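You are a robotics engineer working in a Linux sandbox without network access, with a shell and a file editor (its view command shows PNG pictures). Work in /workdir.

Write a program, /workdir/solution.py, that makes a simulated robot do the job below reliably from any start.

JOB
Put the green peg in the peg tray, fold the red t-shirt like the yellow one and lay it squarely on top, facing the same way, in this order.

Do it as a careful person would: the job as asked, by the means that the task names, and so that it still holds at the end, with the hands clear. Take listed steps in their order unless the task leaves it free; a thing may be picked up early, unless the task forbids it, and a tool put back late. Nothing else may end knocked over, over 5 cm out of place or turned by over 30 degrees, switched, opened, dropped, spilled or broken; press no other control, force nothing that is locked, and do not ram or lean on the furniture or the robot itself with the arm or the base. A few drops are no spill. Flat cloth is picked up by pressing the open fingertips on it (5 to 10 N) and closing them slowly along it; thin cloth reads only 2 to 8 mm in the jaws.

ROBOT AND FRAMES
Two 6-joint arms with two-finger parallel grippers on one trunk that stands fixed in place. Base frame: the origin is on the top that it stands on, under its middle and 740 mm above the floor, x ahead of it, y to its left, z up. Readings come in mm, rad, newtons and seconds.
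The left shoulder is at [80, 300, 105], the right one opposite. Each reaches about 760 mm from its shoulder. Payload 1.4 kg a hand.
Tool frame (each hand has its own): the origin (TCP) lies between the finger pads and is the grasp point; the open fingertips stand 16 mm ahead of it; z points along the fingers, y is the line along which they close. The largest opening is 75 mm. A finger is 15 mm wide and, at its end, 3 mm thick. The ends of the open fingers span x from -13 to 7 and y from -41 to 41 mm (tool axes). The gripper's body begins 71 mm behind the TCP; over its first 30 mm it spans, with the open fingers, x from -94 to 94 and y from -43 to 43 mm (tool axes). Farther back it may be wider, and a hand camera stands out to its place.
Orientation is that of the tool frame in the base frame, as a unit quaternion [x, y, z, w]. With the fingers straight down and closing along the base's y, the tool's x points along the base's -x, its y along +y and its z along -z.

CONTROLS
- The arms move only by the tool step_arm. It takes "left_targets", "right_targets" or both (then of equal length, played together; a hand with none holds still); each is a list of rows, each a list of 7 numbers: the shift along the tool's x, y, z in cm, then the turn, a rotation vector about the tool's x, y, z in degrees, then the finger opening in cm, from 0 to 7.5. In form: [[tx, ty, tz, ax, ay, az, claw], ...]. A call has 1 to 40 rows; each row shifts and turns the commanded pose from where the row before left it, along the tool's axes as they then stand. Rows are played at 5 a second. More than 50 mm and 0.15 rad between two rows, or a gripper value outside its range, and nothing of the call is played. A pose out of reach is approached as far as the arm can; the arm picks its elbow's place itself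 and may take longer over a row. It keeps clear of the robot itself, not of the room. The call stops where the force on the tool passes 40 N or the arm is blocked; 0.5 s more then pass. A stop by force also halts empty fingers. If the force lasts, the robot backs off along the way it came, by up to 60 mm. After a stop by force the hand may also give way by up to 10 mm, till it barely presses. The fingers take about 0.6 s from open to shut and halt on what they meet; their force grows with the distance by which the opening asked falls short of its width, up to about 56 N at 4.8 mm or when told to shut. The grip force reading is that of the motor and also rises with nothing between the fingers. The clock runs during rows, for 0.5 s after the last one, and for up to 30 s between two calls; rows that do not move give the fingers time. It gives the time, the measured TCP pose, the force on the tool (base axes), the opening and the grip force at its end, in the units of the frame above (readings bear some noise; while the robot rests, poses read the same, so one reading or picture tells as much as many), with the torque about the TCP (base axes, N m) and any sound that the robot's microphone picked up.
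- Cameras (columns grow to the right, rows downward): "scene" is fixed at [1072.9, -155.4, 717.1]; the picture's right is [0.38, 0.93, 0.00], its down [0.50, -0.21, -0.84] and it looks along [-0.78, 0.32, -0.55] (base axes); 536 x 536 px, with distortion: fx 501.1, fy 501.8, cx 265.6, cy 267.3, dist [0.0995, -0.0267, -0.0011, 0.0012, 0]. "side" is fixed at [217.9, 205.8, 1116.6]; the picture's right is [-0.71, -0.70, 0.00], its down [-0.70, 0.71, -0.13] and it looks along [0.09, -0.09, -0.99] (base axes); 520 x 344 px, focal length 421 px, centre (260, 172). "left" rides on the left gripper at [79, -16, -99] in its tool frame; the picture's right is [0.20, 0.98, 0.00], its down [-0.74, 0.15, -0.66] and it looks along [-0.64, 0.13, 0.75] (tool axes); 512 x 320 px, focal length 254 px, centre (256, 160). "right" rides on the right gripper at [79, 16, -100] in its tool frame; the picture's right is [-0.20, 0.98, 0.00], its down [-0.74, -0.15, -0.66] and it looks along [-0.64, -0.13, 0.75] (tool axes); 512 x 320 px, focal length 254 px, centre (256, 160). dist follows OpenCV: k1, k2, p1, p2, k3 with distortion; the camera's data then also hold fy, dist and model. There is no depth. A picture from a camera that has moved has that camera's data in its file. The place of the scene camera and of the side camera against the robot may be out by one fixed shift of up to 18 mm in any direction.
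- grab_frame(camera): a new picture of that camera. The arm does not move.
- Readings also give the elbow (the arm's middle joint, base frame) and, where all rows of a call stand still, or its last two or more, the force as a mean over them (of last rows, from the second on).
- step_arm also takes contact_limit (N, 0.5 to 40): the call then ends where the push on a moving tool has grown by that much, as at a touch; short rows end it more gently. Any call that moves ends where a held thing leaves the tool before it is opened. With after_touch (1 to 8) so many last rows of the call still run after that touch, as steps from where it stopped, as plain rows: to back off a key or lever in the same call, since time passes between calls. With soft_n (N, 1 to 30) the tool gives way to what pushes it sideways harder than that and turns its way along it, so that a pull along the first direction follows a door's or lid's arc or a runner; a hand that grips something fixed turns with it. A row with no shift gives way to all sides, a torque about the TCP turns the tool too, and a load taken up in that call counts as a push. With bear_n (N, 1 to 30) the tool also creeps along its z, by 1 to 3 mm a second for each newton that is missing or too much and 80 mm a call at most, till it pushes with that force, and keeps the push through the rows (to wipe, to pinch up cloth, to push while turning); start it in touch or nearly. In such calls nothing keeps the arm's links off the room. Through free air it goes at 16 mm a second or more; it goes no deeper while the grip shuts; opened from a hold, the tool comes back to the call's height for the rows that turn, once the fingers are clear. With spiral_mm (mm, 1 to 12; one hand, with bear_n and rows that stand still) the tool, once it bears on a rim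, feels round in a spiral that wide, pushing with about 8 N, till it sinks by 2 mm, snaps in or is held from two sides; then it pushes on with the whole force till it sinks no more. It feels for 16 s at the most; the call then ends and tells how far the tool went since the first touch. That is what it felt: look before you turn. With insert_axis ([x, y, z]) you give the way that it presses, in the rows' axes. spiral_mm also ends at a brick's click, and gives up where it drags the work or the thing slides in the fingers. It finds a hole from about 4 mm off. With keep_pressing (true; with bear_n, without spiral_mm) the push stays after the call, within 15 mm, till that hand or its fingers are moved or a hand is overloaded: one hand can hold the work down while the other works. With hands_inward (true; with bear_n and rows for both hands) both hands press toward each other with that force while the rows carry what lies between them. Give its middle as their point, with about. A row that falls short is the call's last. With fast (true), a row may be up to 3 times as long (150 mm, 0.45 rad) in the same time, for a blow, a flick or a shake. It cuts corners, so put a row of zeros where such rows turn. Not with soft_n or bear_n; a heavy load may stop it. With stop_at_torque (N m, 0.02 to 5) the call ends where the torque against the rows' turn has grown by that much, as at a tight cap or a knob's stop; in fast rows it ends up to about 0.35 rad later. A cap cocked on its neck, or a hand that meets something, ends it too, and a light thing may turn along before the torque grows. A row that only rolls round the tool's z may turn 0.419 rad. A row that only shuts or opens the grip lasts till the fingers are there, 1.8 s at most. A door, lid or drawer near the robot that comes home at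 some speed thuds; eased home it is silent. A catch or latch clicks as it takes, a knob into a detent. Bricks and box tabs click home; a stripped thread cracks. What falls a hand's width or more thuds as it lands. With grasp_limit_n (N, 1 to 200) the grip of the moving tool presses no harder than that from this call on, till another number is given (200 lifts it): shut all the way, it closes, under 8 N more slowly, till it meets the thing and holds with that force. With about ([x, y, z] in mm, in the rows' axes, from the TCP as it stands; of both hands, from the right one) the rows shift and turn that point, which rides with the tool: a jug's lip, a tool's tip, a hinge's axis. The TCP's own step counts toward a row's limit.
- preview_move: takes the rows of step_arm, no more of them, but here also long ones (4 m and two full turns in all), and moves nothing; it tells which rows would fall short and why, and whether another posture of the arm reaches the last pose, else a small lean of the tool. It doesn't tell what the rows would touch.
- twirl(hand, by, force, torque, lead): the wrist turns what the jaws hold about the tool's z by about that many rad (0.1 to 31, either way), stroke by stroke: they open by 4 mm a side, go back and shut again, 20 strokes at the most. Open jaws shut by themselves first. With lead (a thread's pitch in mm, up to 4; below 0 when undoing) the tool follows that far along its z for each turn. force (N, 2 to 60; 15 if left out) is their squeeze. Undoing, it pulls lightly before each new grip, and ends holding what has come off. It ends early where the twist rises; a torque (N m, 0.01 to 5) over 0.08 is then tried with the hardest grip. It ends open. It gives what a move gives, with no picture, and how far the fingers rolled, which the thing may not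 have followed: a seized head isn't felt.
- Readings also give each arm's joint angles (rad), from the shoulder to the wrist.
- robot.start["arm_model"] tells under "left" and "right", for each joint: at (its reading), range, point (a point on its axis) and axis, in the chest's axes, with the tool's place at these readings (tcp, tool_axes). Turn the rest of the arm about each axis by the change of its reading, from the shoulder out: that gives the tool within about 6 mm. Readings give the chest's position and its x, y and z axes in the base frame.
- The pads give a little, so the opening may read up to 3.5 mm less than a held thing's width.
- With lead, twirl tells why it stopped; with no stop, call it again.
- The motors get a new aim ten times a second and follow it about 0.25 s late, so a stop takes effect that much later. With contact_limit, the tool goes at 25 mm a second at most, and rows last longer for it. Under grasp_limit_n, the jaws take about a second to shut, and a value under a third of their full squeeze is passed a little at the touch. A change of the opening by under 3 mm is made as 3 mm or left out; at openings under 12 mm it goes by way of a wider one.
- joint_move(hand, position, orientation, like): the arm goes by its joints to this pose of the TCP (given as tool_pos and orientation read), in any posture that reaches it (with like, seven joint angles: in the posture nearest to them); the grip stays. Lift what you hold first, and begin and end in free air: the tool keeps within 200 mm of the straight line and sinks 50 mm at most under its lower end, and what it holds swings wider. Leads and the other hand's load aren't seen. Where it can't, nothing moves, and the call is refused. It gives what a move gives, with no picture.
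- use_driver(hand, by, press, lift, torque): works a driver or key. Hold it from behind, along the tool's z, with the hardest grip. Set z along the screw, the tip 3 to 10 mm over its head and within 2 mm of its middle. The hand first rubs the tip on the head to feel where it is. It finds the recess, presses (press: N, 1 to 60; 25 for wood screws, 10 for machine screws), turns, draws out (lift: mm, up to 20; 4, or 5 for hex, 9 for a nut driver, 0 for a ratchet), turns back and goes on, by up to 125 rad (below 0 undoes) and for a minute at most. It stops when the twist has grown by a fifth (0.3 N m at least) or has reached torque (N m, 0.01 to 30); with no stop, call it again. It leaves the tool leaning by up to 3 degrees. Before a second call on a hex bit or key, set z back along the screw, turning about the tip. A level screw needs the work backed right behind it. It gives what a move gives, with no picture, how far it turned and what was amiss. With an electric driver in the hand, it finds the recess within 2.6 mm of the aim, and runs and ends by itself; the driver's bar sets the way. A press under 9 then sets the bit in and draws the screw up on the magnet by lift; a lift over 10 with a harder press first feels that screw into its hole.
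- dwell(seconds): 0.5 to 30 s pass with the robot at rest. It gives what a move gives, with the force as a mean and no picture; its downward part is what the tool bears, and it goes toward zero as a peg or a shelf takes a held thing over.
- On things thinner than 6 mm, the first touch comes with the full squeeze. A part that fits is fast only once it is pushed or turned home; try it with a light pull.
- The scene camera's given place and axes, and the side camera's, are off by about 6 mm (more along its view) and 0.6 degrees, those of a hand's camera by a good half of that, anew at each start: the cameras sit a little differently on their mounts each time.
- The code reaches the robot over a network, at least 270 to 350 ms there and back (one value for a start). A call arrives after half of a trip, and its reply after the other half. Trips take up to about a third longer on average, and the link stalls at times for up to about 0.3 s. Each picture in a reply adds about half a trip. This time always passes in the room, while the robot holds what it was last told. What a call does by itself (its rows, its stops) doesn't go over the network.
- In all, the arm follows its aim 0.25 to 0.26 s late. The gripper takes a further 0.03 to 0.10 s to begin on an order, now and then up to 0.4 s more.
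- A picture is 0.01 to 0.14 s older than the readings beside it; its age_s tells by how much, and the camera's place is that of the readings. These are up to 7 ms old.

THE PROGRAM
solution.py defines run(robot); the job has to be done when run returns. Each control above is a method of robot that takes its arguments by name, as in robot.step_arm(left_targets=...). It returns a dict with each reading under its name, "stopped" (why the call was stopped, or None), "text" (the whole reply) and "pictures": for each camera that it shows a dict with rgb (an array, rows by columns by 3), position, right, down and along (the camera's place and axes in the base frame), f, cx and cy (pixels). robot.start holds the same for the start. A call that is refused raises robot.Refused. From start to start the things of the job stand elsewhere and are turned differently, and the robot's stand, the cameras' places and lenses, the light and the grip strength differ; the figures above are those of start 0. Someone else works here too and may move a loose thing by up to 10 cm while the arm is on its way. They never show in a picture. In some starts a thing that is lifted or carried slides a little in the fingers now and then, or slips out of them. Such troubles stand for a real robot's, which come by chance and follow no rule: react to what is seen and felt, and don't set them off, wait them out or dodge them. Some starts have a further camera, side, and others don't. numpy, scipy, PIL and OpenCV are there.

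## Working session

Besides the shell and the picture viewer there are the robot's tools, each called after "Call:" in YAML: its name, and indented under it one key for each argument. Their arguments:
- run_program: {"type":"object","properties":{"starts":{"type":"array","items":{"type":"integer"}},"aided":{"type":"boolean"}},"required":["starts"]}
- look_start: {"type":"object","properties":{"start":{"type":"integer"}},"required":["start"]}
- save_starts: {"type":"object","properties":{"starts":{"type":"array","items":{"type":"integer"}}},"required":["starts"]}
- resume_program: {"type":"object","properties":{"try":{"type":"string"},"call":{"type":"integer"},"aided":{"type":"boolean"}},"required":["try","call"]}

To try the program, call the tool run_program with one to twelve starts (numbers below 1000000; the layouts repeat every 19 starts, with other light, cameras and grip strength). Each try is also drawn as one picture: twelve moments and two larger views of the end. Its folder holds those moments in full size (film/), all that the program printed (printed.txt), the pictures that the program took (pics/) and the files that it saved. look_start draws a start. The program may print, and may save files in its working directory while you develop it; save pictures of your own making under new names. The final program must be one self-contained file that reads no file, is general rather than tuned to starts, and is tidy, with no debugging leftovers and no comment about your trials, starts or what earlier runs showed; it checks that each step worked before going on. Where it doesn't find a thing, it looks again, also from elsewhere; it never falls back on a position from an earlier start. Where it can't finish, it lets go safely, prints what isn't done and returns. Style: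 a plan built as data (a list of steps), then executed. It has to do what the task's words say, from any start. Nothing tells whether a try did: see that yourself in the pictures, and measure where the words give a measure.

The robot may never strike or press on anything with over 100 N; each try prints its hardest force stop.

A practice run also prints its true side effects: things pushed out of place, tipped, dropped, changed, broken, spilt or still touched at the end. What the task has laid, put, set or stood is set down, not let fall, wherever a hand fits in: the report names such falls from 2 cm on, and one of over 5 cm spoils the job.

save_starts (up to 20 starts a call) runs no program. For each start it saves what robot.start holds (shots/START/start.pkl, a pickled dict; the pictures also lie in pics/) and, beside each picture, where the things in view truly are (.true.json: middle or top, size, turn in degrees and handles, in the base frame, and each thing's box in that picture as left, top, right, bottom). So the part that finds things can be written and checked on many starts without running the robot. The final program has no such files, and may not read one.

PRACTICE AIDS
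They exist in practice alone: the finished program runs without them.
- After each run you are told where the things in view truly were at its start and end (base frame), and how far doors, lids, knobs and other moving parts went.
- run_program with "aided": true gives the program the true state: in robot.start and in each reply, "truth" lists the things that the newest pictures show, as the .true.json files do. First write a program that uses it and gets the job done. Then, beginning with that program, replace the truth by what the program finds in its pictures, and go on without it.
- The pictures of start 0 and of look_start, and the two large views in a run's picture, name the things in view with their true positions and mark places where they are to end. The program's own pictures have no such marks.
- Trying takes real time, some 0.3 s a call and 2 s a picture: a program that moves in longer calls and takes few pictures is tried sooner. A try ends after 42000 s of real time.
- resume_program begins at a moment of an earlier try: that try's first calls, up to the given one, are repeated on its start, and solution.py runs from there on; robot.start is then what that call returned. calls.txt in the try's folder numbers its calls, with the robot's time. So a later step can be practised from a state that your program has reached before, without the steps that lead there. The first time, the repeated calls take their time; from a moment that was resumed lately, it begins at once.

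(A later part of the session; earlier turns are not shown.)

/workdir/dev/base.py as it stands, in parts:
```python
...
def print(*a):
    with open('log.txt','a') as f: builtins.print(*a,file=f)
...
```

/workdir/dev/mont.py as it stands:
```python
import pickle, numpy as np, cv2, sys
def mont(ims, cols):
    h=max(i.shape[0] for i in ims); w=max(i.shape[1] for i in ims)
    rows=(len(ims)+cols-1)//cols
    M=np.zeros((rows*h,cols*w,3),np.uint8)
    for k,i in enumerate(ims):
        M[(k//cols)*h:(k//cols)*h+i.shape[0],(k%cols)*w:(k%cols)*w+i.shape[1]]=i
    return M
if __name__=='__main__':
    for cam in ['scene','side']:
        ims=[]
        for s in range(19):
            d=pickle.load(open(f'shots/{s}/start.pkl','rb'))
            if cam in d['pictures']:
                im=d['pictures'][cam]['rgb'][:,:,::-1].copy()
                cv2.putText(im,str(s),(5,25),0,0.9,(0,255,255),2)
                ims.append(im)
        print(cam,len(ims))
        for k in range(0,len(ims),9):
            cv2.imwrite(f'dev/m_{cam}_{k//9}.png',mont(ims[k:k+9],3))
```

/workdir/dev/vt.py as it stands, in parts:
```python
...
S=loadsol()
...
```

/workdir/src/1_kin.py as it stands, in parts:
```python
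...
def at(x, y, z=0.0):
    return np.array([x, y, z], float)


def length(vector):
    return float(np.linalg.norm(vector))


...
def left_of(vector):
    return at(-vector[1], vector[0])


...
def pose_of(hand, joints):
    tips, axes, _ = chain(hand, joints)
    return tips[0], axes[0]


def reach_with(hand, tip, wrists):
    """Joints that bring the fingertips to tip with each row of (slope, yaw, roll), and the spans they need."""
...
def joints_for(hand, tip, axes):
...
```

View /workdir/dev/o.png

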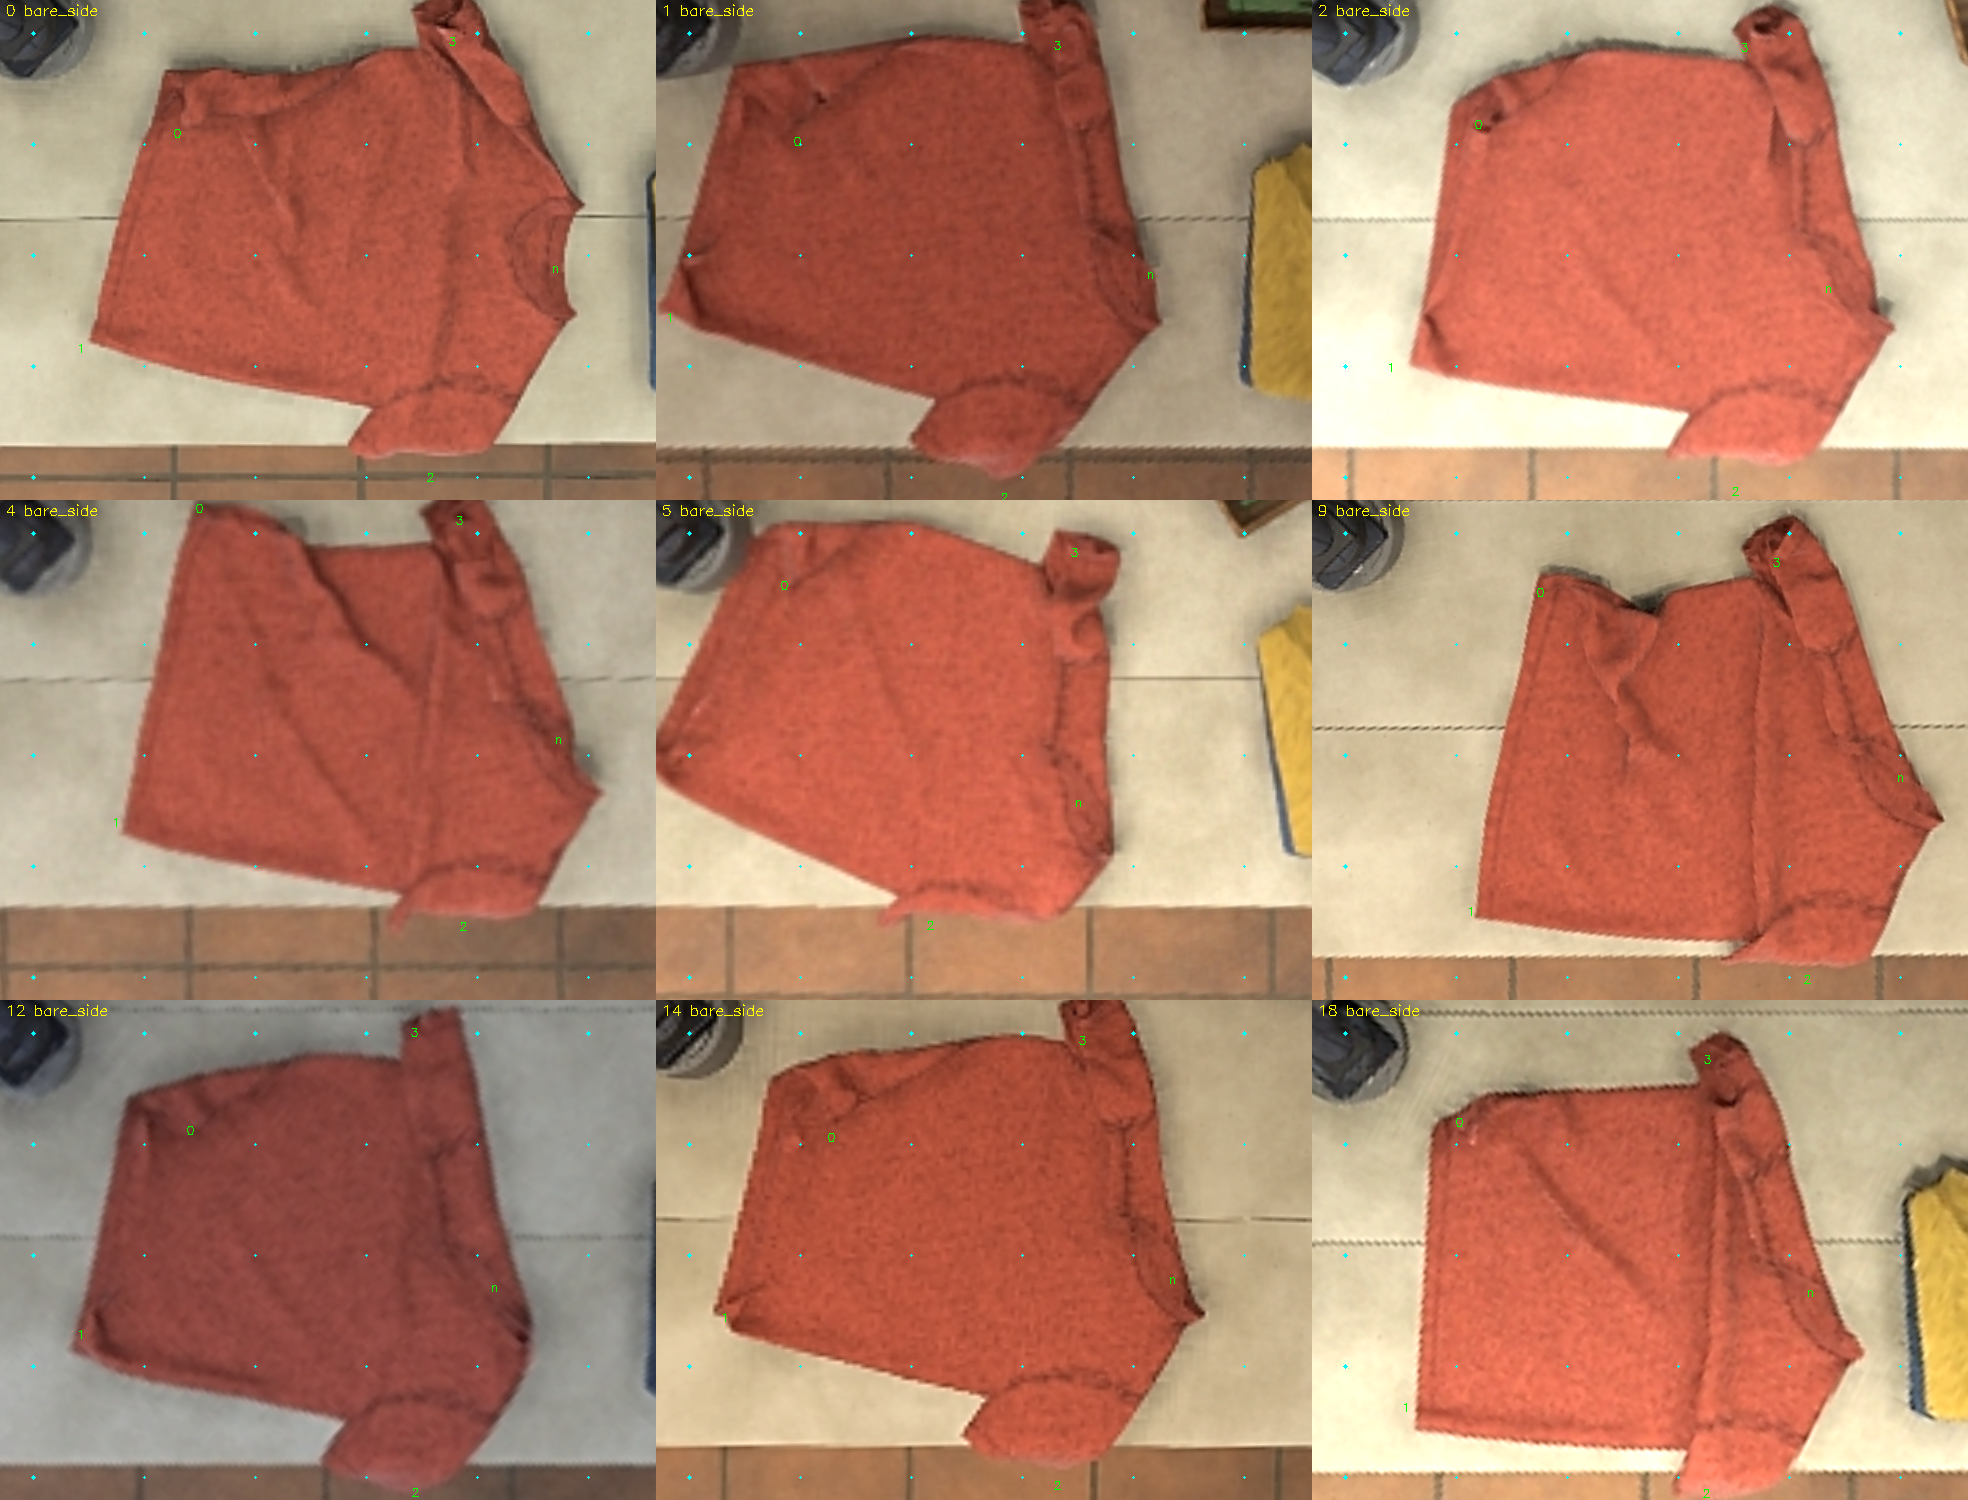

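```bash
cd /workdir; cat > /tmp/att.py <<'E'
import sys; sys.path.insert(0,'dev')
from vt import S
import numpy as np, math
from scipy.spatial.transform import Rotation as Rot
def feas(tip,R):
    q=S.joints_for('left',tip,R); t,ax=S.pose_of('left',q)
    if S.length(t-tip)>1 or np.abs(ax-R).max()>0.02: return False
    sl=q[1:4].sum(); _,span=S.reach_with('left',tip,np.array([[sl,q[4],q[5]]]))
    return span[0]<500 and (q>S.LOW+0.08).all() and (q<S.HIGH-0.08).all()
f=S.at(0,-1); l=S.left_of(f)
for up in (571,650,720,792):
  for name,tip in (('end',S.at(up,-322,60)),('mid',S.at(up,-220,200)),('hang',S.at(up,-90,275))):
    out=[]
    for sgn in (1,-1):
      o=[]
      for phi in (0,15,30,45):
        cl=sgn*f; R0=np.column_stack([S.left_of(cl),cl,-S.UP])
        Rp=Rot.from_rotvec(f*math.radians(phi)).as_matrix()
        if (Rp@-S.UP)@l<0: Rp=Rp.T
        ok=[th for th in range(-60,100,5) if feas(tip,Rot.from_rotvec(-l*math.radians(th)).as_matrix()@Rp@R0)]
        o.append((phi,(ok[0],ok[-1]) if ok else None))
      out.append(o)
    print(up,name,'cam+u' if S.left_of(f)[0]>0 else 'cam-u',out[0],'| other',out[1])
print((Rot.from_rotvec(-l*0.5).as_matrix()@-S.UP))
E
python3 /tmp/att.py; cat dev/fake2.py | head -80; cat dev/ed.py
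```

```text
571 end cam+u [(0, (60, 90)), (15, (40, 90)), (30, (20, 90)), (45, (15, 95))] | other [(0, (40, 95)), (15, (25, 95)), (30, (20, 95)), (45, (10, 90))]
571 mid cam+u [(0, (70, 95)), (15, (60, 95)), (30, (45, 95)), (45, (40, 95))] | other [(0, (40, 95)), (15, (30, 95)), (30, (20, 95)), (45, (5, 95))]
571 hang cam+u [(0, (85, 95)), (15, (75, 95)), (30, (65, 95)), (45, (55, 95))] | other [(0, (50, 95)), (15, (35, 95)), (30, (15, 95)), (45, (-5, 95))]
650 end cam+u [(0, (70, 95)), (15, (55, 95)), (30, (50, 95)), (45, (45, 95))] | other [(0, (55, 95)), (15, (40, 95)), (30, (30, 95)), (45, (20, 95))]
650 mid cam+u [(0, (75, 95)), (15, (65, 95)), (30, (60, 95)), (45, (55, 95))] | other [(0, (60, 95)), (15, (45, 95)), (30, (30, 95)), (45, (15, 95))]
650 hang cam+u [(0, (85, 95)), (15, (80, 95)), (30, (70, 95)), (45, (65, 95))] | other [(0, (70, 90)), (15, (50, 95)), (30, (30, 95)), (45, (5, 95))]
720 end cam+u [(0, (75, 95)), (15, (65, 95)), (30, (55, 95)), (45, (50, 95))] | other [(0, None), (15, (60, 95)), (30, (45, 95)), (45, (30, 95))]
720 mid cam+u [(0, (80, 95)), (15, (70, 95)), (30, (65, 95)), (45, (60, 95))] | other [(0, (80, 95)), (15, (60, 95)), (30, (45, 95)), (45, (30, 95))]
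720 hang cam+u [(0, (90, 95)), (15, (80, 95)), (30, (70, 95)), (45, (65, 95))] | other [(0, (85, 90)), (15, (65, 95)), (30, (45, 95)), (45, (25, 95))]
792 end cam+u [(0, (80, 95)), (15, (70, 95)), (30, (60, 95)), (45, (55, 95))] | other [(0, None), (15, None), (30, (65, 95)), (45, (50, 95))]
792 mid cam+u [(0, (80, 95)), (15, (75, 95)), (30, (65, 95)), (45, (60, 95))] | other [(0, None), (15, (80, 95)), (30, (65, 95)), (45, (45, 95))]
792 hang cam+u [(0, (90, 95)), (15, (80, 95)), (30, (75, 95)), (45, (70, 95))] | other [(0, None), (15, (85, 95)), (30, (65, 95)), (45, (45, 95))]
[ 0.  -0.5 -0.9]
"""dry run: kinematic stand-in with drawn maps. python3 dev/fake2.py [-v] starts"""
import sys,pickle,json,glob,os,numpy as np,importlib.util,time,math,cv2
from scipy.spatial.transform import Rotation as Rot
sys.path.insert(0,'/workdir/dev')
from col import truth
def loadsol():
    spec=importlib.util.spec_from_file_location('sol','/workdir/solution.py'); S=importlib.util.module_from_spec(spec); spec.loader.exec_module(S); return S
HALF=[(0,15),(60,-5),(148,35),(243,115),(190,198),(148,178),(148,413)]
def shirt(stage,job):
    if stage=='put_peg': return None
    e=job.edge
    def st(pts,o,deg):
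        up=S.toward(math.radians(deg)); return [S.at(*o)-t*up+s*S.left_of(up) for s,t in pts]
    other=[(-s,t) for s,t in HALF[::-1]]; inner=[(0,15),(60,-5),(93,10),(84,413)]; o2=(min(job.room-26,485)+20,e+322-88)
    d=np.clip(job.room-280,200,230)-215; b=np.clip(job.room-400,100,140); deg=-15 if e>-350 else -8
    hb=S.at(b-15,e+335)+413*S.toward(math.radians(deg))-148*S.left_of(S.toward(math.radians(deg)))
    return {'bare_side':[(65+d,-100),(370+d,-28),(372+d,-80),(345+d,-92),(470+d,-280),(300+d,-420),(150+d,-420),(80+d,-280),(0+d,-280)],
      'fold_first_side':st([(225,140),(190,198),(148,178),(148,413)]+other[:-1],hb[:2],deg),'fold_second_side':st(inner+other,o2,6),
      'fold_half':st(inner+[(-s,t) for s,t in inner[::-1]],o2,6),'transfer':st([(0,15),(60,-5),(93,10),(88,219),(-88,219),(-93,10),(-60,-5)],o2,6)}.get(stage)
class Fake:
    class Refused(Exception): pass
    def __init__(s,n):
        s.start=pickle.load(open(f'/workdir/shots/{n}/start.pkl','rb')); s.T=truth(n)
        s.start['truth']=list(s.T.values()); s.r=dict(s.start); s.r['text']=''; s.warn={}
    def say(s,*a):
        key=(S.DBG['tag'],a[0],a[1])
        if key not in s.warn: s.warn[key]=1; S.log('WARN',S.DBG['tag'],*a)
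    def step_arm(s,**k):
        r=dict(s.r); P={}
        for h in S.HANDS:
            if h+'_targets' in k:
                p=np.array(r[h+'_tool_pos']);R=Rot.from_quat(r[h+'_orientation']).as_matrix(); rows=k[h+'_targets']; assert 0<len(rows)<=40; P[h]=[]
                for row in rows:
                    m=3 if k.get('fast') else 1
                    assert np.linalg.norm(row[:3])<=5*m and np.radians(np.linalg.norm(row[3:6]))<=0.15*m and 0<=row[6]<=7.5,row
                    p=p+R@np.array(row[:3])*10; R=R@Rot.from_rotvec(np.radians(row[3:6])).as_matrix()
                    A=S.TO_TABLE@R; tip=S.TO_TABLE@p+A@S.TIP; q=S.joints_for(h,tip,A); P[h].append(q); t,_,b=S.chain(h,q); b=b[0]
                    if min((q-S.LOW).min(),(S.HIGH-q).min())<0.012 or S.length(t[0]-tip)>1: s.say('LIMIT',h,tip,np.degrees(q))
                    c=(np.linalg.norm(np.cross(b,S.POLE),axis=1)-S.RADII).min()
                    if c<52: s.say('POLE',h,tip,round(c))
                    if S.length((tip-S.FOOT[h])[:2])<195 and tip[2]<200: s.say('OWN',h,tip)
                r[h+'_tool_pos']=p.tolist(); r[h+'_orientation']=Rot.from_matrix(R).as_quat().tolist(); r[h+'_opening']=max(16 if S.DBG['tag']=='put_peg' else 3,row[6]*10)
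        for h in S.HANDS:
            if h not in P:
                A=S.TO_TABLE@Rot.from_quat(r[h+'_orientation']).as_matrix(); P[h]=[S.joints_for(h,S.TO_TABLE@r[h+'_tool_pos']+A@S.TIP,A)]*len(rows)
        a,b=(S.chain(h,np.array(P[h]))[2] for h in S.HANDS); c=(np.linalg.norm(a[:,:,None]-b[:,None],axis=3)-S.RADII[:,None]-S.RADII).min()
        if c<15: s.say('CLOSE','',round(c))
        r['clock']+=0.85+0.2*len(rows); s.r=r; return r
    def grab_frame(s,camera): return s.start
    def dwell(s,seconds): return s.r
def patch(f):
    def draw(pts):
        m=np.full(S.GRID_SHAPE,-1,np.float32); cv2.fillPoly(m,[S.cell_of(np.array([S.at(*p[:2]) for p in pts]))],1); return m
    def rect(n):
        t=f.T[n]; return S.TO_TABLE@t['centre']+S.corners_of(t['size'][:2])@S.turned(math.radians(t['yaw']-45))[:,:2].T
    def mp(job,colours,height,views=None):
        c=colours[0]
        if c=='red':
            pts=shirt(S.DBG['tag'],job)
            if pts is None:
                t=f.T['red t-shirt']; oc=np.array(t['own_corners']); A=S.unit((S.TO_TABLE@(oc[3]-oc[2]))*S.FLAT)
                pts=[S.TO_TABLE@t['centre']+a*A+b*S.left_of(A) for a,b in [(-154,35),(-90,-60),(-20,-110),(50,-50),(117,0),(112,30),(0,90),(-100,75)]]
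        else: pts=rect({'green':'green peg','brown':'peg tray','yellow':'folded yellow t-shirt'}[c])
        return np.where(S.GRID[...,1]<job.edge,np.float32(-1),draw(pts))
    S.Bench.map=mp
    S.View.front_edge=lambda v: -332. if (S.TO_TABLE@f.T['folded yellow t-shirt']['centre'])[1]>-190 else -382.
if __name__=='__main__':
    os.makedirs('/tmp/fk',exist_ok=True); os.chdir('/tmp/fk')
    for n in [int(a) for a in sys.argv[1:] if a.isdigit()]:
        for x in glob.glob('*'): os.remove(x)
        S=loadsol(); t=time.time(); f=Fake(n); patch(f); S.run(f); print('start',n,'cpu',round(time.time()-t,1),'clock',round(f.r['clock'],1))
        print(''.join(l[:200].rstrip()+'\n' for l in open('log.txt') if '-v' in sys.argv or not l.startswith(('     ','   truth','   box','   again','   miss','   pinch','[','==','VAR'))),end='')
def sub(f,a,b,n=1):
    f='/workdir/src/'+f if '/' not in f else f
    s=open(f).read(); assert a in s,(f,a); open(f,'w').write(s.replace(a,b) if n==0 else s.replace(a,b,n))
def block(f,start,end,new):
    """replace from start up to (not including) end"""
    f='/workdir/src/'+f if '/' not in f else f
    s=open(f).read(); i=s.index(start); j=s.index(end,i+1) if end else len(s); open(f,'w').write(s[:i]+new+s[j:])
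```

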